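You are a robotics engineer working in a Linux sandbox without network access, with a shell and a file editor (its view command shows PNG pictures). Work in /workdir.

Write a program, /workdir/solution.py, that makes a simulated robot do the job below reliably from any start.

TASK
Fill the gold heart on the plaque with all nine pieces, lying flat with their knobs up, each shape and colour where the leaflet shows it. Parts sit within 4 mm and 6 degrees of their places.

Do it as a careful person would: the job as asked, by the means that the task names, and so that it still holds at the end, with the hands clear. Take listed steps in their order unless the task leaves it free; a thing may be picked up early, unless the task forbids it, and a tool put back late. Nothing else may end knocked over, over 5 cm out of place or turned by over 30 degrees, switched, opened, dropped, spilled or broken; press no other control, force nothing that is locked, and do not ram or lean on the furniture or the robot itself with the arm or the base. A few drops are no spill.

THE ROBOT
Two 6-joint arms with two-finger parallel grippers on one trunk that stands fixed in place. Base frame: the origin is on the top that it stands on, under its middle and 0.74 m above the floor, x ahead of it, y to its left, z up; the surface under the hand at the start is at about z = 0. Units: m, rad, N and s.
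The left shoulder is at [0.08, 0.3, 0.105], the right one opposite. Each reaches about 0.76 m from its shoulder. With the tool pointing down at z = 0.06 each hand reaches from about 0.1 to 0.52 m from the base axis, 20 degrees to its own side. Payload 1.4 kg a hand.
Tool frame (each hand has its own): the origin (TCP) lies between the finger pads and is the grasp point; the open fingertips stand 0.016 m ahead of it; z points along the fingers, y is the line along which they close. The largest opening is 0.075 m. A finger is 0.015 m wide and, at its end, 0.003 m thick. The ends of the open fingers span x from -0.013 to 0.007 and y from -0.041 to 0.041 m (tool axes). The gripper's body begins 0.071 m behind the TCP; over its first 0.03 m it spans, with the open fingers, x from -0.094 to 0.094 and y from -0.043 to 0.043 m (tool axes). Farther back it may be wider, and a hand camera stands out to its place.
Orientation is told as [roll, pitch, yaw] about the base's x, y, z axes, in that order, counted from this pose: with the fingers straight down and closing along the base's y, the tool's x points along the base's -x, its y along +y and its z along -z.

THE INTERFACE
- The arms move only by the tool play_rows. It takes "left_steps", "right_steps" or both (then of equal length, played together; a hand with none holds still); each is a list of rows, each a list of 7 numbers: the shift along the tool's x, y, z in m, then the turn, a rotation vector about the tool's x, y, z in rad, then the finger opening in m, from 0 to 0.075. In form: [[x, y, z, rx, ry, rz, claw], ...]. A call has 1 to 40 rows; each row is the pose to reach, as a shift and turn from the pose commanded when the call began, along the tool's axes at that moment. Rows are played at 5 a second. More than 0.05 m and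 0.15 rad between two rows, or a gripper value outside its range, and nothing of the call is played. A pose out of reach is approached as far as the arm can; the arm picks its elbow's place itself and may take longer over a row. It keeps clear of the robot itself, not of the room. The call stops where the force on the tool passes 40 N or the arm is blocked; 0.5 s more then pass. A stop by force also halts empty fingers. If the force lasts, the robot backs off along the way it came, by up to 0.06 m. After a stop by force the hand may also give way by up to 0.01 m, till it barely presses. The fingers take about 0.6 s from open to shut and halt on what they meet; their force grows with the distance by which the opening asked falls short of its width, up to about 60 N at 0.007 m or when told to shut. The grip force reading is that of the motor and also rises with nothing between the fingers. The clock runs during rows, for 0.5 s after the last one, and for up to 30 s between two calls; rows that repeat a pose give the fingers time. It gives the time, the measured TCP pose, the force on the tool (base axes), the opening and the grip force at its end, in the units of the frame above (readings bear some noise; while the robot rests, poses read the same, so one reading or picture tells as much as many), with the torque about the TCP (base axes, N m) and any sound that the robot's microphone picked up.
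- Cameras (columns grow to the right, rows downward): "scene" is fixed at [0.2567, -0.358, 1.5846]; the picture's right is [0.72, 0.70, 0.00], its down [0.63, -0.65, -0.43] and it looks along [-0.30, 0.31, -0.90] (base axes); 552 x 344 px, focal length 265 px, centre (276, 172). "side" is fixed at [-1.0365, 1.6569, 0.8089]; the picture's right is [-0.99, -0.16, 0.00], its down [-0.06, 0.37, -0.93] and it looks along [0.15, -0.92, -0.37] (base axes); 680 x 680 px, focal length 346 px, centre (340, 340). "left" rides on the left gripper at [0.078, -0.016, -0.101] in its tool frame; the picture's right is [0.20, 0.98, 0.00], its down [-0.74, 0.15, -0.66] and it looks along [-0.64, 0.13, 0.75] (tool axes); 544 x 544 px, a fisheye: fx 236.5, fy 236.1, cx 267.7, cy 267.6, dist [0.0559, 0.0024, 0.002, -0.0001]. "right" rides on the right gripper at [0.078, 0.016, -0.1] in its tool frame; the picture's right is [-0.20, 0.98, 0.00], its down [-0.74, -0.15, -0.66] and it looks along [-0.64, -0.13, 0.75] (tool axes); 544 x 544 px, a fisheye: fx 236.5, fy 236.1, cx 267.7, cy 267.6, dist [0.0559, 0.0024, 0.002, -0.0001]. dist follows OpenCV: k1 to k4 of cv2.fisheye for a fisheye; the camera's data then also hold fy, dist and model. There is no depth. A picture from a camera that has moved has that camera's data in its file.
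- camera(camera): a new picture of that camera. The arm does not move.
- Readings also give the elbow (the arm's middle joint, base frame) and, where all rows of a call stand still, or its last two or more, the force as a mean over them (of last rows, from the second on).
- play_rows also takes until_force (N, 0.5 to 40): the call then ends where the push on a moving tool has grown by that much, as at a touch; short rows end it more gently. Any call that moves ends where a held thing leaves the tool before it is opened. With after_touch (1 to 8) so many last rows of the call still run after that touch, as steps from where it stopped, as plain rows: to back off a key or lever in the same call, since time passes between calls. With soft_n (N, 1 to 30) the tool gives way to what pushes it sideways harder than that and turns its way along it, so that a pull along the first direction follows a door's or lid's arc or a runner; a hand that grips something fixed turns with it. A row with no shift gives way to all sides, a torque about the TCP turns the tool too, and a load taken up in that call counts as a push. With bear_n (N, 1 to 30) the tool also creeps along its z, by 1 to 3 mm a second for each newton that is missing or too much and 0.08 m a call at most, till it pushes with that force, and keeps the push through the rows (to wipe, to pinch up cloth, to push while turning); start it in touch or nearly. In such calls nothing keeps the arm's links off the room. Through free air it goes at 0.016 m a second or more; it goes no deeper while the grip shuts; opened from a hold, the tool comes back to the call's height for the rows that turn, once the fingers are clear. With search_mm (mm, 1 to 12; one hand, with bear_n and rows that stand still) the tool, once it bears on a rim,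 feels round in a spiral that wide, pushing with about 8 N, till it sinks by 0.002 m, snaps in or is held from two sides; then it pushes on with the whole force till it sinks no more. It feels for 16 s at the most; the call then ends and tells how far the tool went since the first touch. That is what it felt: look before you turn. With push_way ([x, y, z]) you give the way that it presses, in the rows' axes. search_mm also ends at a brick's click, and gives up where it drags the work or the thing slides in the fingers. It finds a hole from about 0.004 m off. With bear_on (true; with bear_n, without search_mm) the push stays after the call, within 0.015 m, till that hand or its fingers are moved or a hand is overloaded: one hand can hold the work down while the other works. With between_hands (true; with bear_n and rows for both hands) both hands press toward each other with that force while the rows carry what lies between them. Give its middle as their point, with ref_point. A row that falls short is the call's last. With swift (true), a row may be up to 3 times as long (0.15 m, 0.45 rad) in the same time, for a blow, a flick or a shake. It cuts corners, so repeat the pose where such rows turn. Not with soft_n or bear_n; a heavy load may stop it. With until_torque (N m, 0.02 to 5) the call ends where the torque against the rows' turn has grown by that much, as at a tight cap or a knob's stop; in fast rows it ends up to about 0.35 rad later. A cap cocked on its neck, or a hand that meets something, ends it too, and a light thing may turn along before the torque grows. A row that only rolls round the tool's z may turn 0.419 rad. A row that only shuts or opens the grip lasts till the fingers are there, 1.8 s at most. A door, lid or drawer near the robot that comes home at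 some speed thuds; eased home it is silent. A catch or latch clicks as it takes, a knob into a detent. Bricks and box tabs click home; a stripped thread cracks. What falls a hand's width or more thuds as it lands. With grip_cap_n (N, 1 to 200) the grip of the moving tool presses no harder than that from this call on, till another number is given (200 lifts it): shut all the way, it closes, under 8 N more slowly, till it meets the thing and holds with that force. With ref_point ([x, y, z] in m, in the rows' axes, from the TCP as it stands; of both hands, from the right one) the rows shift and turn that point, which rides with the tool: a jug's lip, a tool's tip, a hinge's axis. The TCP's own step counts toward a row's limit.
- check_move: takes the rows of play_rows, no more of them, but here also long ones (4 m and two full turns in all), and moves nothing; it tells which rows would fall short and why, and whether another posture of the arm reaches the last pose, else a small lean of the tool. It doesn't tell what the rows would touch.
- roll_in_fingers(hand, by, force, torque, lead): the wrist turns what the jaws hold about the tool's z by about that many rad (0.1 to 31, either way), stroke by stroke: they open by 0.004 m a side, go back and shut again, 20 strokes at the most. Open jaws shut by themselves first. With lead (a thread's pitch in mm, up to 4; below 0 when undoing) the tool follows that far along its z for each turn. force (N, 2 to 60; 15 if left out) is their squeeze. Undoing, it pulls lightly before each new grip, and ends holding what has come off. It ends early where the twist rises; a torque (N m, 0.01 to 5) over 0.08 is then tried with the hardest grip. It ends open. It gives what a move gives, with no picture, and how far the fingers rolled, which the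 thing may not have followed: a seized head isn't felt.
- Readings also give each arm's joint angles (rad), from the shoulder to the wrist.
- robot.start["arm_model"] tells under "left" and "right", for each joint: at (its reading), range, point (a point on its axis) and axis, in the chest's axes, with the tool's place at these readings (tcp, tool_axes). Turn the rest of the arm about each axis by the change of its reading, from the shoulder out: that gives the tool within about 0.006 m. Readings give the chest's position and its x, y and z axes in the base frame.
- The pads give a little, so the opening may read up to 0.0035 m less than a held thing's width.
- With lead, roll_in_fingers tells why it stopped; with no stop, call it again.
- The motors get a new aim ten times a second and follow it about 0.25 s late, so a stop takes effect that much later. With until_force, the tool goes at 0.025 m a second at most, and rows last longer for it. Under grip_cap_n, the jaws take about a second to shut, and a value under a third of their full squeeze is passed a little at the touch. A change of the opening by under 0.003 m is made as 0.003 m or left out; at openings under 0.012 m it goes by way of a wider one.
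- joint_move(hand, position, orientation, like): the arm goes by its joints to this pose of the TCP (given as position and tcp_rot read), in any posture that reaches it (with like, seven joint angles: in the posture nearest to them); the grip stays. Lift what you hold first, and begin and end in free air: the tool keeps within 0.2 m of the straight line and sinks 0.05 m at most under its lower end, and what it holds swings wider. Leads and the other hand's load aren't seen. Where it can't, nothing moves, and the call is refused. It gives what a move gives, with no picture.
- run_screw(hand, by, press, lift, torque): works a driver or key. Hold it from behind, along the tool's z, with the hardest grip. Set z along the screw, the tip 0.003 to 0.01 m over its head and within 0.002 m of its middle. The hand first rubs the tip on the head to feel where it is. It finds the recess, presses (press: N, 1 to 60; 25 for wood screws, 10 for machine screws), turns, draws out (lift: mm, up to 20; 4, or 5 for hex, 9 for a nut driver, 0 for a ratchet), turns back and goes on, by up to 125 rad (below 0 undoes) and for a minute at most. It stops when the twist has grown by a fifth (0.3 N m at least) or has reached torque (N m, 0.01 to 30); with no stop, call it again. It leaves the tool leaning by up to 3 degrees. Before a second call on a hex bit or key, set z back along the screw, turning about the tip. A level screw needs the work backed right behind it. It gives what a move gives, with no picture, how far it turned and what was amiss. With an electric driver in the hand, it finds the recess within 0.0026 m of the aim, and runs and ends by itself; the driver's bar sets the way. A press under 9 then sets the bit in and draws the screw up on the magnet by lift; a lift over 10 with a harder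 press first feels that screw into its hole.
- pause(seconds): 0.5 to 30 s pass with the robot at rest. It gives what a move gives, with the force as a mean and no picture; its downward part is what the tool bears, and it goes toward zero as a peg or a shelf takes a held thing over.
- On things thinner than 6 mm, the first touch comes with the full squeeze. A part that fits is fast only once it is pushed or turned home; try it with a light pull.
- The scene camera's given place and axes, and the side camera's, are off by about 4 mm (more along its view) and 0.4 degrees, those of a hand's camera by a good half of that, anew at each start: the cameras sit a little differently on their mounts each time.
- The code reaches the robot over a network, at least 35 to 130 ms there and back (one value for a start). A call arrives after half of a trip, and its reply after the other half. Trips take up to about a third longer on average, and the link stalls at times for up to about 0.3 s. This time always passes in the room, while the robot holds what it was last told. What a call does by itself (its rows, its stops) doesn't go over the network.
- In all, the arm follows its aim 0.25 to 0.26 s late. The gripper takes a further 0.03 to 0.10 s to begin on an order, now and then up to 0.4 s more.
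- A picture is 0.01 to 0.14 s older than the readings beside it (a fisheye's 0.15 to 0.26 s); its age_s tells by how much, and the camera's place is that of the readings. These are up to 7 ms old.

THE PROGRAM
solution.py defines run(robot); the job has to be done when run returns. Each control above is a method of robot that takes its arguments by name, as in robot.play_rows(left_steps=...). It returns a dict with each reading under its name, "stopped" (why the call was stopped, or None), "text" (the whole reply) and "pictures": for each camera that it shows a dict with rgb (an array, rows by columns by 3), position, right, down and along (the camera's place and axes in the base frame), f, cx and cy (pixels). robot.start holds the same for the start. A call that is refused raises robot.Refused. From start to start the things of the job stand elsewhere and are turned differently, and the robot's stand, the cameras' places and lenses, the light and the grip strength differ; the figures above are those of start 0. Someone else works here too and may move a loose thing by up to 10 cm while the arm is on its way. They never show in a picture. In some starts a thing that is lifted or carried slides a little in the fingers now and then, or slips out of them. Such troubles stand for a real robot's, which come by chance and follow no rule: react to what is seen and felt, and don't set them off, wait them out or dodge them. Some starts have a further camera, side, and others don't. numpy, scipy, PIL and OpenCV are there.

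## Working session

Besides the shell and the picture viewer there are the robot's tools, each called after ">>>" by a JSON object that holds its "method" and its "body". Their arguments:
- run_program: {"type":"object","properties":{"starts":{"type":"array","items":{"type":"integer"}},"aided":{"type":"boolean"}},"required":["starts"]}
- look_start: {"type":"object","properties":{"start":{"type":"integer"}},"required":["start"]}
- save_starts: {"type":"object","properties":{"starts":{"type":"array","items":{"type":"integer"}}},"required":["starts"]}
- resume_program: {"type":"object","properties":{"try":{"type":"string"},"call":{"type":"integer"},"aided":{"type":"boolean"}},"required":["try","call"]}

Start 0 reads:
time_s: 0.0
left_position: [0.3967, 0.2946, 0.1141]
left_tcp_rot: [-0.011, 0.014, 0.005]
left_contact_force: [0.7, -0.8, 0.3]
left_ft_torque: [-0.01, 0.0, 0.0]
left_gripper_width: 0.075
left_grip_force: 0.0
left_joint angles: [0.009, 0.44, 0.0, 1.333, 1.384, 1.56, 0.014]
left_elbow: [0.1919, 0.2992, 0.344]
right_position: [0.3977, -0.295, 0.1221]
right_tcp_rot: [0.01, 0.023, -0.005]
right_contact_force: [0.6, -0.9, 0.5]
right_ft_torque: [-0.01, -0.01, -0.01]
right_gripper_width: 0.075
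right_grip_force: 0.1
right_joint angles: [0.009, 0.452, 0.0, 1.285, 1.428, 1.56, 0.014]
right_elbow: [0.195, -0.2991, 0.3421]
chest position: [-0.0001, 0.0001, 0.1051]
chest axes: [[1.0, 0.0, 0.0], [0.0, 1.0, 0.0], [0.0, 0.0, 1.0]]
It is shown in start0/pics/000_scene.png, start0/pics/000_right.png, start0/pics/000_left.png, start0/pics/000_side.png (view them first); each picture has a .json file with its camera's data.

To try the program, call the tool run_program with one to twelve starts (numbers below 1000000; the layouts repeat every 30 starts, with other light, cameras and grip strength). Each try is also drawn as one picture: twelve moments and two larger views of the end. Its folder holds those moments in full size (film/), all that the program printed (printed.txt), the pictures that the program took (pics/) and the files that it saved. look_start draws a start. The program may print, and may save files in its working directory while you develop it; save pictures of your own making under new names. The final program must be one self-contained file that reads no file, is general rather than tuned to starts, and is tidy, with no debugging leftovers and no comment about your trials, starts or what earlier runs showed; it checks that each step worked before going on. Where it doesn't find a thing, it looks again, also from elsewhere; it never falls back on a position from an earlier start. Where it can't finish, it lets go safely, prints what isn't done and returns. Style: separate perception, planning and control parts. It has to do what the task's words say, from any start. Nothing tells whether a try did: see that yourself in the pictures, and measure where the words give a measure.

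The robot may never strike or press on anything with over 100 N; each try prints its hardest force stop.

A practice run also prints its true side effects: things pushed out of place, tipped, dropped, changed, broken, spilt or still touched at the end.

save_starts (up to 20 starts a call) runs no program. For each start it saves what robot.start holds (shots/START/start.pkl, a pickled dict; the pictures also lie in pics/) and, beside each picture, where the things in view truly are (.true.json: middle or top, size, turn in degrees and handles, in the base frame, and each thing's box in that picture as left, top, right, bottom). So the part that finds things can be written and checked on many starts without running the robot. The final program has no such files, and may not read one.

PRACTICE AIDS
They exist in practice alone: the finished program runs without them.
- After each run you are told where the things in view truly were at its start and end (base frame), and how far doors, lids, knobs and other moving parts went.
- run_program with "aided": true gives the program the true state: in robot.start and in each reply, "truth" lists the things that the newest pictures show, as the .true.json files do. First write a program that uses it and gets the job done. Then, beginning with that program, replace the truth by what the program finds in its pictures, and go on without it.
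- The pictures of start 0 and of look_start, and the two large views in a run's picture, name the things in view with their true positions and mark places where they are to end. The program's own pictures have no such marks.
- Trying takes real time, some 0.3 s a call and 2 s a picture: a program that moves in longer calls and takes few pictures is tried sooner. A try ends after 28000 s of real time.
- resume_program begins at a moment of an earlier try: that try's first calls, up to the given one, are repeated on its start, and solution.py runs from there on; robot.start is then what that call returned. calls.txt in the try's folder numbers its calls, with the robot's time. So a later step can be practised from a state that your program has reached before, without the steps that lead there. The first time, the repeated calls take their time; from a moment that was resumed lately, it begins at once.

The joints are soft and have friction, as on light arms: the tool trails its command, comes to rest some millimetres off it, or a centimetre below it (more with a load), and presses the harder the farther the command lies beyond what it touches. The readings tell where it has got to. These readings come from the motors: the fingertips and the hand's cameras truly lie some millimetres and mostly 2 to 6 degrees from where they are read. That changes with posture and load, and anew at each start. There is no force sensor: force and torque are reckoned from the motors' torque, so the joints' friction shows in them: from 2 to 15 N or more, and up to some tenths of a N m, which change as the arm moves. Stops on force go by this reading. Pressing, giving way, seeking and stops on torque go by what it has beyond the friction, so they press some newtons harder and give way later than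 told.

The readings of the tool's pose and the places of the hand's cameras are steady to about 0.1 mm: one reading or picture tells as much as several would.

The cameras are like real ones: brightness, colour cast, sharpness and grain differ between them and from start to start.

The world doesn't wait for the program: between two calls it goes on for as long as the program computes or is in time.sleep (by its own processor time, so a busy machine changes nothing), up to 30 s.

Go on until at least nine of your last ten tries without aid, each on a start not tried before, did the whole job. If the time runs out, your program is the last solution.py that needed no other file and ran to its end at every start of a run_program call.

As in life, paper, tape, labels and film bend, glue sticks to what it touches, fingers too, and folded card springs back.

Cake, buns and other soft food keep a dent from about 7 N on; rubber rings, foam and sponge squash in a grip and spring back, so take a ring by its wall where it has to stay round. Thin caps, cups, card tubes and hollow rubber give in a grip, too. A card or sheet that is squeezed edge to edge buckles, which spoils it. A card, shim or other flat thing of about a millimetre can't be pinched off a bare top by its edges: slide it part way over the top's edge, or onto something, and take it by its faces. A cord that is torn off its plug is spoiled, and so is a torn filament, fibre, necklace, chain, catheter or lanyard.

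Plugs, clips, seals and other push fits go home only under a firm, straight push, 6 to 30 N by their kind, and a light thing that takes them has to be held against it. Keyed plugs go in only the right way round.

```bash
cd /workdir; ls -laR . | head -60; cat start0/pics/*.json; nproc; free -g; python3 -c "import sys,cv2,numpy,scipy;print(sys.version,cv2.__version__,numpy.__version__,scipy.__version__)"; pip list 2>/dev/null
```

```text
.:
total 16
drwxr-xr-x  4 agent agent 4096 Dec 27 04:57 .
drwxr-xr-x 22 root  root  4096 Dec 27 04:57 ..
drwxr-xr-x  2 agent agent 4096 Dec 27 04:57 pics
drwxr-xr-x  3 agent agent 4096 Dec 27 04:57 start0

./pics:
total 8
drwxr-xr-x 2 agent agent 4096 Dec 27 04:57 .
drwxr-xr-x 4 agent agent 4096 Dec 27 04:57 ..

./start0:
total 12
drwxr-xr-x 3 agent agent 4096 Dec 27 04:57 .
drwxr-xr-x 4 agent agent 4096 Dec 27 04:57 ..
drwxr-xr-x 2 agent agent 4096 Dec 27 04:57 pics

./start0/pics:
total 1800
drwxr-xr-x 2 agent agent   4096 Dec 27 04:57 .
drwxr-xr-x 3 agent agent   4096 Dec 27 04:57 ..
-rw-r--r-- 1 agent agent    273 Jan  1  1970 000_left.json
-rw-r--r-- 1 agent agent 404629 Jan  1  1970 000_left.png
-rw-r--r-- 1 agent agent    273 Jan  1  1970 000_right.json
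-rw-r--r-- 1 agent agent 360433 Jan  1  1970 000_right.png
-rw-r--r-- 1 agent agent    197 Jan  1  1970 000_scene.json
-rw-r--r-- 1 agent agent 362232 Jan  1  1970 000_scene.png
-rw-r--r-- 1 agent agent    200 Jan  1  1970 000_side.json
-rw-r--r-- 1 agent agent 686738 Jan  1  1970 000_side.png
{"position": [0.3205, 0.2785, 0.2156], "right": [-0.2083, 0.9781, -0.0069], "down": [0.7464, 0.1637, 0.6451], "along": [0.632, 0.1292, -0.7641], "f": 236.5, "cx": 267.7, "cy": 267.6, "fy": 236.1, "dist": [0.0559, 0.0024, 0.002, -0.0001], "model": "fisheye", "age_s": 0.192}{"position": [0.3215, -0.2795, 0.2244], "right": [0.2078, 0.9781, 0.0065], "down": [0.7518, -0.1639, 0.6386], "along": [0.6257, -0.1279, -0.7695], "f": 236.5, "cx": 267.7, "cy": 267.6, "fy": 236.1, "dist": [0.0559, 0.0024, 0.002, -0.0001], "model": "fisheye", "age_s": 0.2}{"position": [0.2567, -0.358, 1.5846], "right": [0.7168, 0.6973, 0.0], "down": [0.6307, -0.6483, -0.4266], "along": [-0.2974, 0.3058, -0.9045], "f": 264.8, "cx": 276.0, "cy": 172.0, "age_s": 0.027}{"position": [-1.0365, 1.6569, 0.8089], "right": [-0.9867, -0.1625, 0.0], "down": [-0.0607, 0.3688, -0.9275], "along": [0.1507, -0.9152, -0.3738], "f": 346.1, "cx": 340.0, "cy": 340.0, "age_s": 0.046}2
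               total        used        free      shared  buff/cache   available
Mem:               3           0           3           0           0           3
Swap:              0           0           0
3.13.15 (main, Aug  5 2026, 12:25:43) [GCC 15.3.0] 4.12.0 2.3.5 1.16.1
```

View /workdir/start0/pics/000_scene.png

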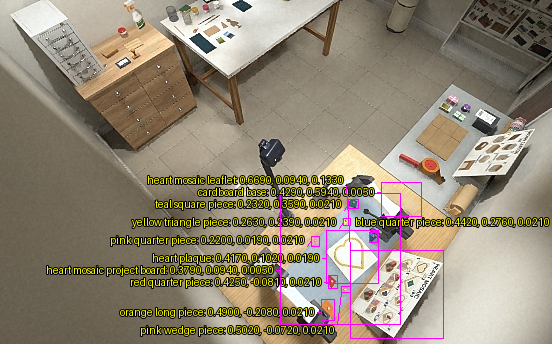

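View /workdir/start0/pics/000_right.png

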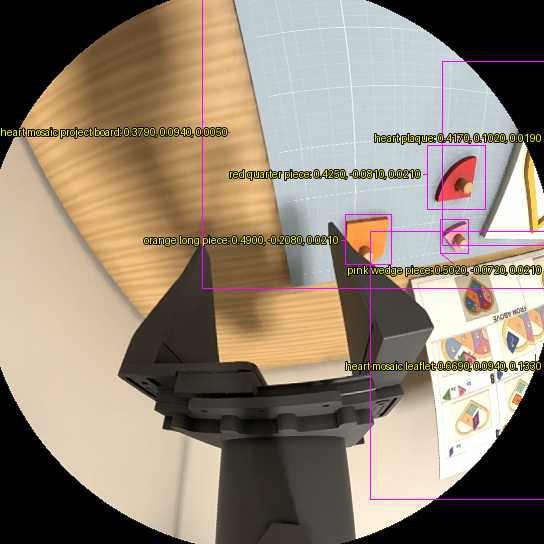

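View /workdir/start0/pics/000_left.png

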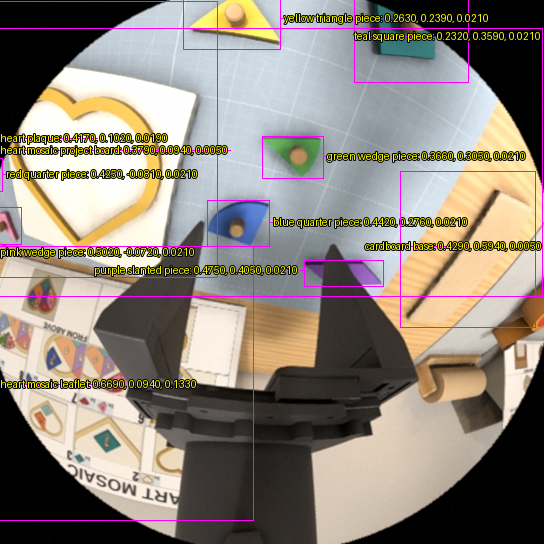

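View /workdir/start0/pics/000_side.png

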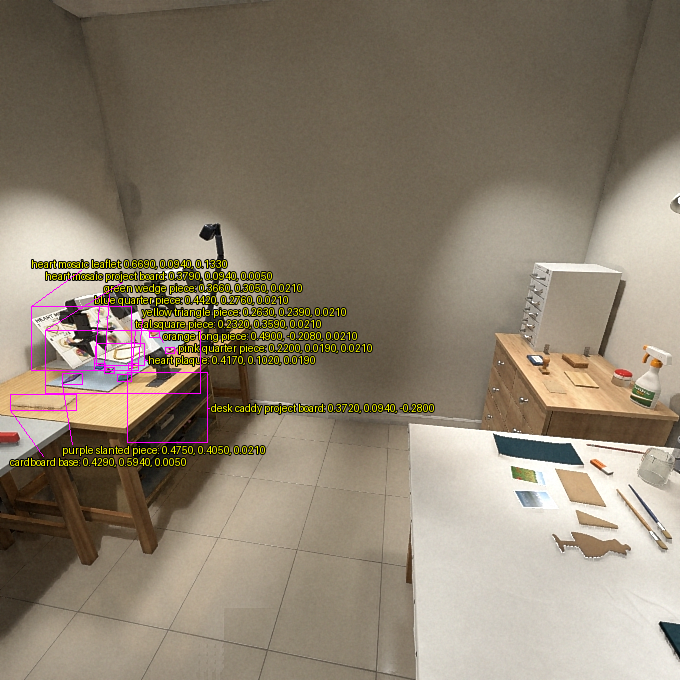

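>>> {"method": "save_starts", "body": {"starts": [0,1,2,3,4,5,6,7,8,9,10,11,12,13,14,15,16,17,18,19]}}

```text
shots/0: start.pkl, pics/000_scene.true.json, pics/000_right.true.json, pics/000_left.true.json, pics/000_side.true.json
shots/1: start.pkl, pics/000_scene.true.json, pics/000_right.true.json, pics/000_left.true.json, pics/000_side.true.json
shots/2: start.pkl, pics/000_scene.true.json, pics/000_right.true.json, pics/000_left.true.json, pics/000_side.true.json
shots/3: start.pkl, pics/000_scene.true.json, pics/000_right.true.json, pics/000_left.true.json, pics/000_side.true.json
shots/4: start.pkl, pics/000_scene.true.json, pics/000_right.true.json, pics/000_left.true.json, pics/000_side.true.json
shots/5: start.pkl, pics/000_scene.true.json, pics/000_right.true.json, pics/000_left.true.json, pics/000_side.true.json
shots/6: start.pkl, pics/000_scene.true.json, pics/000_right.true.json, pics/000_left.true.json, pics/000_side.true.json
shots/7: start.pkl, pics/000_scene.true.json, pics/000_right.true.json, pics/000_left.true.json, pics/000_side.true.json
shots/8: start.pkl, pics/000_scene.true.json, pics/000_right.true.json, pics/000_left.true.json, pics/000_side.true.json
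shots/9: start.pkl, pics/000_scene.true.json, pics/000_right.true.json, pics/000_left.true.json, pics/000_side.true.json
shots/10: start.pkl, pics/000_scene.true.json, pics/000_right.true.json, pics/000_left.true.json, pics/000_side.true.json
shots/11: start.pkl, pics/000_scene.true.json, pics/000_right.true.json, pics/000_left.true.json, pics/000_side.true.json
shots/12: start.pkl, pics/000_scene.true.json, pics/000_right.true.json, pics/000_left.true.json, pics/000_side.true.json
shots/13: start.pkl, pics/000_scene.true.json, pics/000_right.true.json, pics/000_left.true.json, pics/000_side.true.json
shots/14: start.pkl, pics/000_scene.true.json, pics/000_right.true.json, pics/000_left.true.json, pics/000_side.true.json
shots/15: start.pkl, pics/000_scene.true.json, pics/000_right.true.json, pics/000_left.true.json, pics/000_side.true.json
shots/16: start.pkl, pics/000_scene.true.json, pics/000_right.true.json, pics/000_left.true.json, pics/000_side.true.json
shots/17: start.pkl, pics/000_scene.true.json, pics/000_right.true.json, pics/000_left.true.json, pics/000_side.true.json
shots/18: start.pkl, pics/000_scene.true.json, pics/000_right.true.json, pics/000_left.true.json, pics/000_side.true.json
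shots/19: start.pkl, pics/000_scene.true.json, pics/000_right.true.json, pics/000_left.true.json, pics/000_side.true.json
```

```bash
cd /workdir; ls -la shots/0 shots/0/pics; cat shots/0/pics/000_scene.true.json; echo; cat shots/0/pics/000_left.true.json; python3 -c "
import pickle
s=pickle.load(open('shots/0/start.pkl','rb'))
for k,v in s.items():
    if k=='pictures':
        for c,p in v.items(): print(c,{a:(b if a!='rgb' else b.shape) for a,b in p.items()})
    else: print(k,v)
"
```

```text
shots/0:
total 3664
drwxr-xr-x  3 agent agent    4096 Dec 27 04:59 .
drwxr-xr-x 22 agent agent    4096 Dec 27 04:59 ..
drwxr-xr-x  2 agent agent    4096 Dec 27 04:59 pics
-rw-r--r--  1 agent agent 3737744 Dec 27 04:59 start.pkl

shots/0/pics:
total 1836
drwxr-xr-x 2 agent agent   4096 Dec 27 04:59 .
drwxr-xr-x 3 agent agent   4096 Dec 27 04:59 ..
-rw-r--r-- 1 agent agent    273 Jan  1  1970 000_left.json
-rw-r--r-- 1 agent agent 402147 Jan  1  1970 000_left.png
-rw-r--r-- 1 agent agent   2434 Jan  1  1970 000_left.true.json
-rw-r--r-- 1 agent agent    273 Jan  1  1970 000_right.json
-rw-r--r-- 1 agent agent 368134 Jan  1  1970 000_right.png
-rw-r--r-- 1 agent agent   2297 Jan  1  1970 000_right.true.json
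-rw-r--r-- 1 agent agent    197 Jan  1  1970 000_scene.json
-rw-r--r-- 1 agent agent 350991 Jan  1  1970 000_scene.png
-rw-r--r-- 1 agent agent   2443 Jan  1  1970 000_scene.true.json
-rw-r--r-- 1 agent agent    200 Jan  1  1970 000_side.json
-rw-r--r-- 1 agent agent 709468 Jan  1  1970 000_side.png
-rw-r--r-- 1 agent agent   2464 Jan  1  1970 000_side.true.json
{"time_s": 0.0, "things": [{"name": "heart plaque", "centre": [0.417, 0.102, 0.019], "size": [0.21, 0.21, 0.02], "yaw": 81.0, "tilt": 0, "foot_top_z": [0.009, 0.029], "box": [326, 230, 378, 283]}, {"name": "teal square piece", "centre": [0.232, 0.359, 0.021], "size": [0.067, 0.067, 0.024], "yaw": 157.0, "tilt": 0, "foot_top_z": [0.009, 0.033], "box": [348, 199, 358, 208]}, {"name": "orange long piece", "centre": [0.49, -0.208, 0.021], "size": [0.067, 0.101, 0.024], "yaw": -137.0, "tilt": 0, "foot_top_z": [0.009, 0.033], "box": [321, 299, 334, 320]}, {"name": "purple slanted piece", "centre": [0.475, 0.405, 0.021], "size": [0.033, 0.1, 0.024], "yaw": 16.0, "tilt": 0, "foot_top_z": [0.009, 0.033]}, {"name": "yellow triangle piece", "centre": [0.263, 0.239, 0.021], "size": [0.033, 0.066, 0.024], "yaw": 1.0, "tilt": 0, "foot_top_z": [0.009, 0.033], "box": [343, 218, 350, 225]}, {"name": "red quarter piece", "centre": [0.425, -0.081, 0.021], "size": [0.067, 0.047, 0.024], "yaw": 138.0, "tilt": 0, "foot_top_z": [0.009, 0.033], "box": [328, 275, 337, 288]}, {"name": "pink quarter piece", "centre": [0.22, 0.019, 0.021], "size": [0.047, 0.067, 0.024], "yaw": 7.0, "tilt": 0, "foot_top_z": [0.009, 0.033], "box": [311, 236, 319, 246]}, {"name": "blue quarter piece", "centre": [0.442, 0.276, 0.021], "size": [0.047, 0.067, 0.024], "yaw": -144.0, "tilt": 0, "foot_top_z": [0.009, 0.033], "box": [369, 232, 377, 242]}, {"name": "green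 wedge piece", "centre": [0.366, 0.305, 0.021], "size": [0.033, 0.047, 0.024], "yaw": 15.0, "tilt": 0, "foot_top_z": [0.009, 0.033]}, {"name": "pink wedge piece", "centre": [0.502, -0.072, 0.021], "size": [0.033, 0.047, 0.024], "yaw": 90.0, "tilt": 0, "foot_top_z": [0.009, 0.033], "box": [341, 286, 350, 292]}, {"name": "heart mosaic project board", "centre": [0.379, 0.094, 0.005], "size": [0.76, 0.34, 0.009], "yaw": -91.0, "tilt": 0, "foot_top_z": [0.0, 0.009], "box": [280, 193, 400, 324]}, {"name": "cardboard base", "centre": [0.429, 0.594, 0.005], "size": [0.106, 0.238, 0.01], "yaw": 97.0, "tilt": 0, "foot_top_z": [0.0, 0.01], "box": [381, 182, 421, 216]}, {"name": "heart mosaic leaflet", "centre": [0.669, 0.094, 0.133], "size": [0.42, 0.193, 0.265], "yaw": -90.0, "tilt": 0, "foot_top_z": [0.0, 0.265], "box": [350, 250, 443, 338]}, {"name": "desk caddy project board", "centre": [0.372, 0.094, -0.28], "size": [0.76, 0.34, 0.025], "yaw": -90.0, "tilt": 0, "foot_top_z": [-0.293, -0.268]}]}
{"time_s": 0.0, "things": [{"name": "heart plaque", "centre": [0.417, 0.102, 0.019], "size": [0.21, 0.21, 0.02], "yaw": 81.0, "tilt": 0, "foot_top_z": [0.009, 0.029], "box": [-22, 1, 217, 277]}, {"name": "teal square piece", "centre": [0.232, 0.359, 0.021], "size": [0.067, 0.067, 0.024], "yaw": 157.0, "tilt": 0, "foot_top_z": [0.009, 0.033], "box": [354, -14, 468, 82]}, {"name": "orange long piece", "centre": [0.49, -0.208, 0.021], "size": [0.067, 0.101, 0.024], "yaw": -137.0, "tilt": 0, "foot_top_z": [0.009, 0.033]}, {"name": "purple slanted piece", "centre": [0.475, 0.405, 0.021], "size": [0.033, 0.1, 0.024], "yaw": 16.0, "tilt": 0, "foot_top_z": [0.009, 0.033], "box": [304, 260, 383, 286]}, {"name": "yellow triangle piece", "centre": [0.263, 0.239, 0.021], "size": [0.033, 0.066, 0.024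], "yaw": 1.0, "tilt": 0, "foot_top_z": [0.009, 0.033], "box": [183, -11, 280, 49]}, {"name": "red quarter piece", "centre": [0.425, -0.081, 0.021], "size": [0.067, 0.047, 0.024], "yaw": 138.0, "tilt": 0, "foot_top_z": [0.009, 0.033], "box": [-16, 158, 2, 191]}, {"name": "pink quarter piece", "centre": [0.22, 0.019, 0.021], "size": [0.047, 0.067, 0.024], "yaw": 7.0, "tilt": 0, "foot_top_z": [0.009, 0.033]}, {"name": "blue quarter piece", "centre": [0.442, 0.276, 0.021], "size": [0.047, 0.067, 0.024], "yaw": -144.0, "tilt": 0, "foot_top_z": [0.009, 0.033], "box": [207, 200, 269, 246]}, {"name": "green wedge piece", "centre": [0.366, 0.305, 0.021], "size": [0.033, 0.047, 0.024], "yaw": 15.0, "tilt": 0, "foot_top_z": [0.009, 0.033], "box": [262, 136, 323, 178]}, {"name": "pink wedge piece", "centre": [0.502, -0.072, 0.021], "size": [0.033, 0.047, 0.024], "yaw": 90.0, "tilt": 0, "foot_top_z": [0.009, 0.033], "box": [-7, 207, 21, 244]}, {"name": "heart mosaic project board", "centre": [0.379, 0.094, 0.005], "size": [0.76, 0.34, 0.009], "yaw": -91.0, "tilt": 0, "foot_top_z": [0.0, 0.009], "box": [-21, 28, 542, 296]}, {"name": "cardboard base", "centre": [0.429, 0.594, 0.005], "size": [0.106, 0.238, 0.01], "yaw": 97.0, "tilt": 0, "foot_top_z": [0.0, 0.01], "box": [400, 171, 535, 327]}, {"name": "heart mosaic leaflet", "centre": [0.669, 0.094, 0.133], "size": [0.42, 0.193, 0.265], "yaw": -90.0, "tilt": 0, "foot_top_z": [0.0, 0.265], "box": [-22, 246, 253, 520]}, {"name": "desk caddy project board", "centre": [0.372, 0.094, -0.28], "size": [0.76, 0.34, 0.025], "yaw": -90.0, "tilt": 0, "foot_top_z": [-0.293, -0.268]}]}stopped None
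text time_s: 0.0
left_position: [0.3967, 0.2946, 0.1141]
left_tcp_rot: [-0.011, 0.014, 0.005]
left_contact_force: [0.7, -0.8, 0.3]
left_ft_torque: [-0.01, 0.0, 0.0]
left_gripper_width: 0.075
left_grip_force: 0.0
left_joint angles: [0.009, 0.44, 0.0, 1.333, 1.384, 1.56, 0.014]
left_elbow: [0.1919, 0.2992, 0.344]
right_position: [0.3977, -0.295, 0.1221]
right_tcp_rot: [0.01, 0.023, -0.005]
right_contact_force: [0.6, -0.9, 0.5]
right_ft_torque: [-0.01, -0.01, -0.01]
right_gripper_width: 0.075
right_grip_force: 0.1
right_joint angles: [0.009, 0.452, 0.0, 1.285, 1.428, 1.56, 0.014]
right_elbow: [0.195, -0.2991, 0.3421]
chest position: [-0.0001, 0.0001, 0.1051]
chest axes: [[1.0, 0.0, 0.0], [0.0, 1.0, 0.0], [0.0, 0.0, 1.0]]
time_s 0.0
left_position [0.3967, 0.2946, 0.1141]
left_tcp_rot [-0.011, 0.014, 0.005]
left_contact_force [0.7, -0.8, 0.3]
left_ft_torque [-0.01, 0.0, 0.0]
left_gripper_width 0.075
left_grip_force 0.0
left_joint angles [0.009, 0.44, 0.0, 1.333, 1.384, 1.56, 0.014]
left_elbow [0.1919, 0.2992, 0.344]
right_position [0.3977, -0.295, 0.1221]
right_tcp_rot [0.01, 0.023, -0.005]
right_contact_force [0.6, -0.9, 0.5]
right_ft_torque [-0.01, -0.01, -0.01]
right_gripper_width 0.075
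right_grip_force 0.1
right_joint angles [0.009, 0.452, 0.0, 1.285, 1.428, 1.56, 0.014]
right_elbow [0.195, -0.2991, 0.3421]
chest position [-0.0001, 0.0001, 0.1051]
chest axes [[1.0, 0.0, 0.0], [0.0, 1.0, 0.0], [0.0, 0.0, 1.0]]
scene {'position': array([ 0.2567, -0.358 ,  1.5846]), 'right': array([0.7168, 0.6973, 0.    ]), 'down': array([ 0.6307, -0.6483, -0.4266]), 'along': array([-0.2974,  0.3058, -0.9045]), 'f': 264.8, 'cx': 276.0, 'cy': 172.0, 'age_s': 0.027, 'rgb': (344, 552, 3)}
right {'position': array([ 0.3215, -0.2795,  0.2244]), 'right': array([0.2078, 0.9781, 0.0065]), 'down': array([ 0.7518, -0.1639,  0.6386]), 'along': array([ 0.6257, -0.1279, -0.7695]), 'f': 236.5, 'cx': 267.7, 'cy': 267.6, 'fy': 236.1, 'dist': array([ 0.0559,  0.0024,  0.002 , -0.0001]), 'model': 'fisheye', 'age_s': 0.2, 'rgb': (544, 544, 3)}
left {'position': array([0.3205, 0.2785, 0.2156]), 'right': array([-0.2083,  0.9781, -0.0069]), 'down': array([0.7464, 0.1637, 0.6451]), 'along': array([ 0.632 ,  0.1292, -0.7641]), 'f': 236.5, 'cx': 267.7, 'cy': 267.6, 'fy': 236.1, 'dist': array([ 0.0559,  0.0024,  0.002 , -0.0001]), 'model': 'fisheye', 'age_s': 0.192, 'rgb': (544, 544, 3)}
side {'position': array([-1.0365,  1.6569,  0.8089]), 'right': array([-0.9867, -0.1625,  0.    ]), 'down': array([-0.0607,  0.3688, -0.9275]), 'along': array([ 0.1507, -0.9152, -0.3738]), 'f': 346.1, 'cx': 340.0, 'cy': 340.0, 'age_s': 0.046, 'rgb': (680, 680, 3)}
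arm_model {'left': {'at': [0.00925, 0.4393, 0.0, 1.33256, 1.3837, 1.55998, 0.01414], 'range': [[-2.58309, 3.01942], [-1.53589, 2.05949], [0.0, 0.0], [0.03491, 3.05433], [-1.53589, 1.53589], [0.03491, 3.10669], [-2.05949, 2.05949]], 'point': [[0.06, 0.3, -0.0409], [0.08, 0.2998, 0.0], [0.08, 0.2998, 0.0], [0.1923, 0.2987, 0.239], [0.4443, 0.2964, 0.2488], [0.4828, 0.2961, 0.1743], [0.4428, 0.2961, 0.1395]], 'axis': [[0.0, 0.0, -1.0], [0.0093, 1.0, 0.0], [0.0, 0.0, 0.0], [0.0093, 1.0, 0.0], [0.0093, 1.0, 0.0], [0.9999, -0.0093, -0.014], [0.0141, 0.0108, 0.9998]], 'slides': [False, False, False, False, False, False, False], 'tcp': [0.3969, 0.2944, 0.0092], 'tool_axes': [[-0.9999, -0.0048, 0.0141], [-0.005, 0.9999, -0.0107], [-0.0141, -0.0108, -0.9998]]}, 'right': {'at': [0.0082, 0.45274, 0.0, 1.28369, 1.42733, 1.56015, 0.01361], 'range': [[-2.58309, 3.01942], [-1.53589, 2.05949], [0.0, 0.0], [0.03491, 3.05433], [-1.53589, 1.53589], [0.03491, 3.10669], [-2.05949, 2.05949]], 'point': [[0.06, -0.3, -0.0409], [0.08, -0.2998, 0.0], [0.08, -0.2998, 0.0], [0.1955, -0.2989, 0.2374], [0.447, -0.2968, 0.2562], [0.4849, -0.2965, 0.1813], [0.4446, -0.2965, 0.1469]], 'axis': [[0.0, 0.0, 1.0], [-0.0082, 1.0, 0.0], [0.0, 0.0, 0.0], [-0.0082, 1.0, 0.0], [-0.0082, 1.0, 0.0], [-0.9997, -0.0082, 0.0222], [-0.0223, 0.0104, -0.9997]], 'slides': [False, False, False, False, False, False, False], 'tcp': [0.3977, -0.2949, 0.017], 'tool_axes': [[-0.9997, 0.0055, 0.0224], [0.0057, 0.9999, 0.0103], [-0.0223, 0.0104, -0.9997]]}}
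```

>>> {"method": "save_starts", "body": {"starts": [20,21,22,23,24,25,26,27,28,29]}}

```text
shots/20: start.pkl, pics/000_scene.true.json, pics/000_right.true.json, pics/000_left.true.json, pics/000_side.true.json
shots/21: start.pkl, pics/000_scene.true.json, pics/000_right.true.json, pics/000_left.true.json, pics/000_side.true.json
shots/22: start.pkl, pics/000_scene.true.json, pics/000_right.true.json, pics/000_left.true.json, pics/000_side.true.json
shots/23: start.pkl, pics/000_scene.true.json, pics/000_right.true.json, pics/000_left.true.json, pics/000_side.true.json
shots/24: start.pkl, pics/000_scene.true.json, pics/000_right.true.json, pics/000_left.true.json, pics/000_side.true.json
shots/25: start.pkl, pics/000_scene.true.json, pics/000_right.true.json, pics/000_left.true.json, pics/000_side.true.json
shots/26: start.pkl, pics/000_scene.true.json, pics/000_right.true.json, pics/000_left.true.json, pics/000_side.true.json
shots/27: start.pkl, pics/000_scene.true.json, pics/000_right.true.json, pics/000_left.true.json, pics/000_side.true.json
shots/28: start.pkl, pics/000_scene.true.json, pics/000_right.true.json, pics/000_left.true.json, pics/000_side.true.json
shots/29: start.pkl, pics/000_scene.true.json, pics/000_right.true.json, pics/000_left.true.json, pics/000_side.true.json
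```

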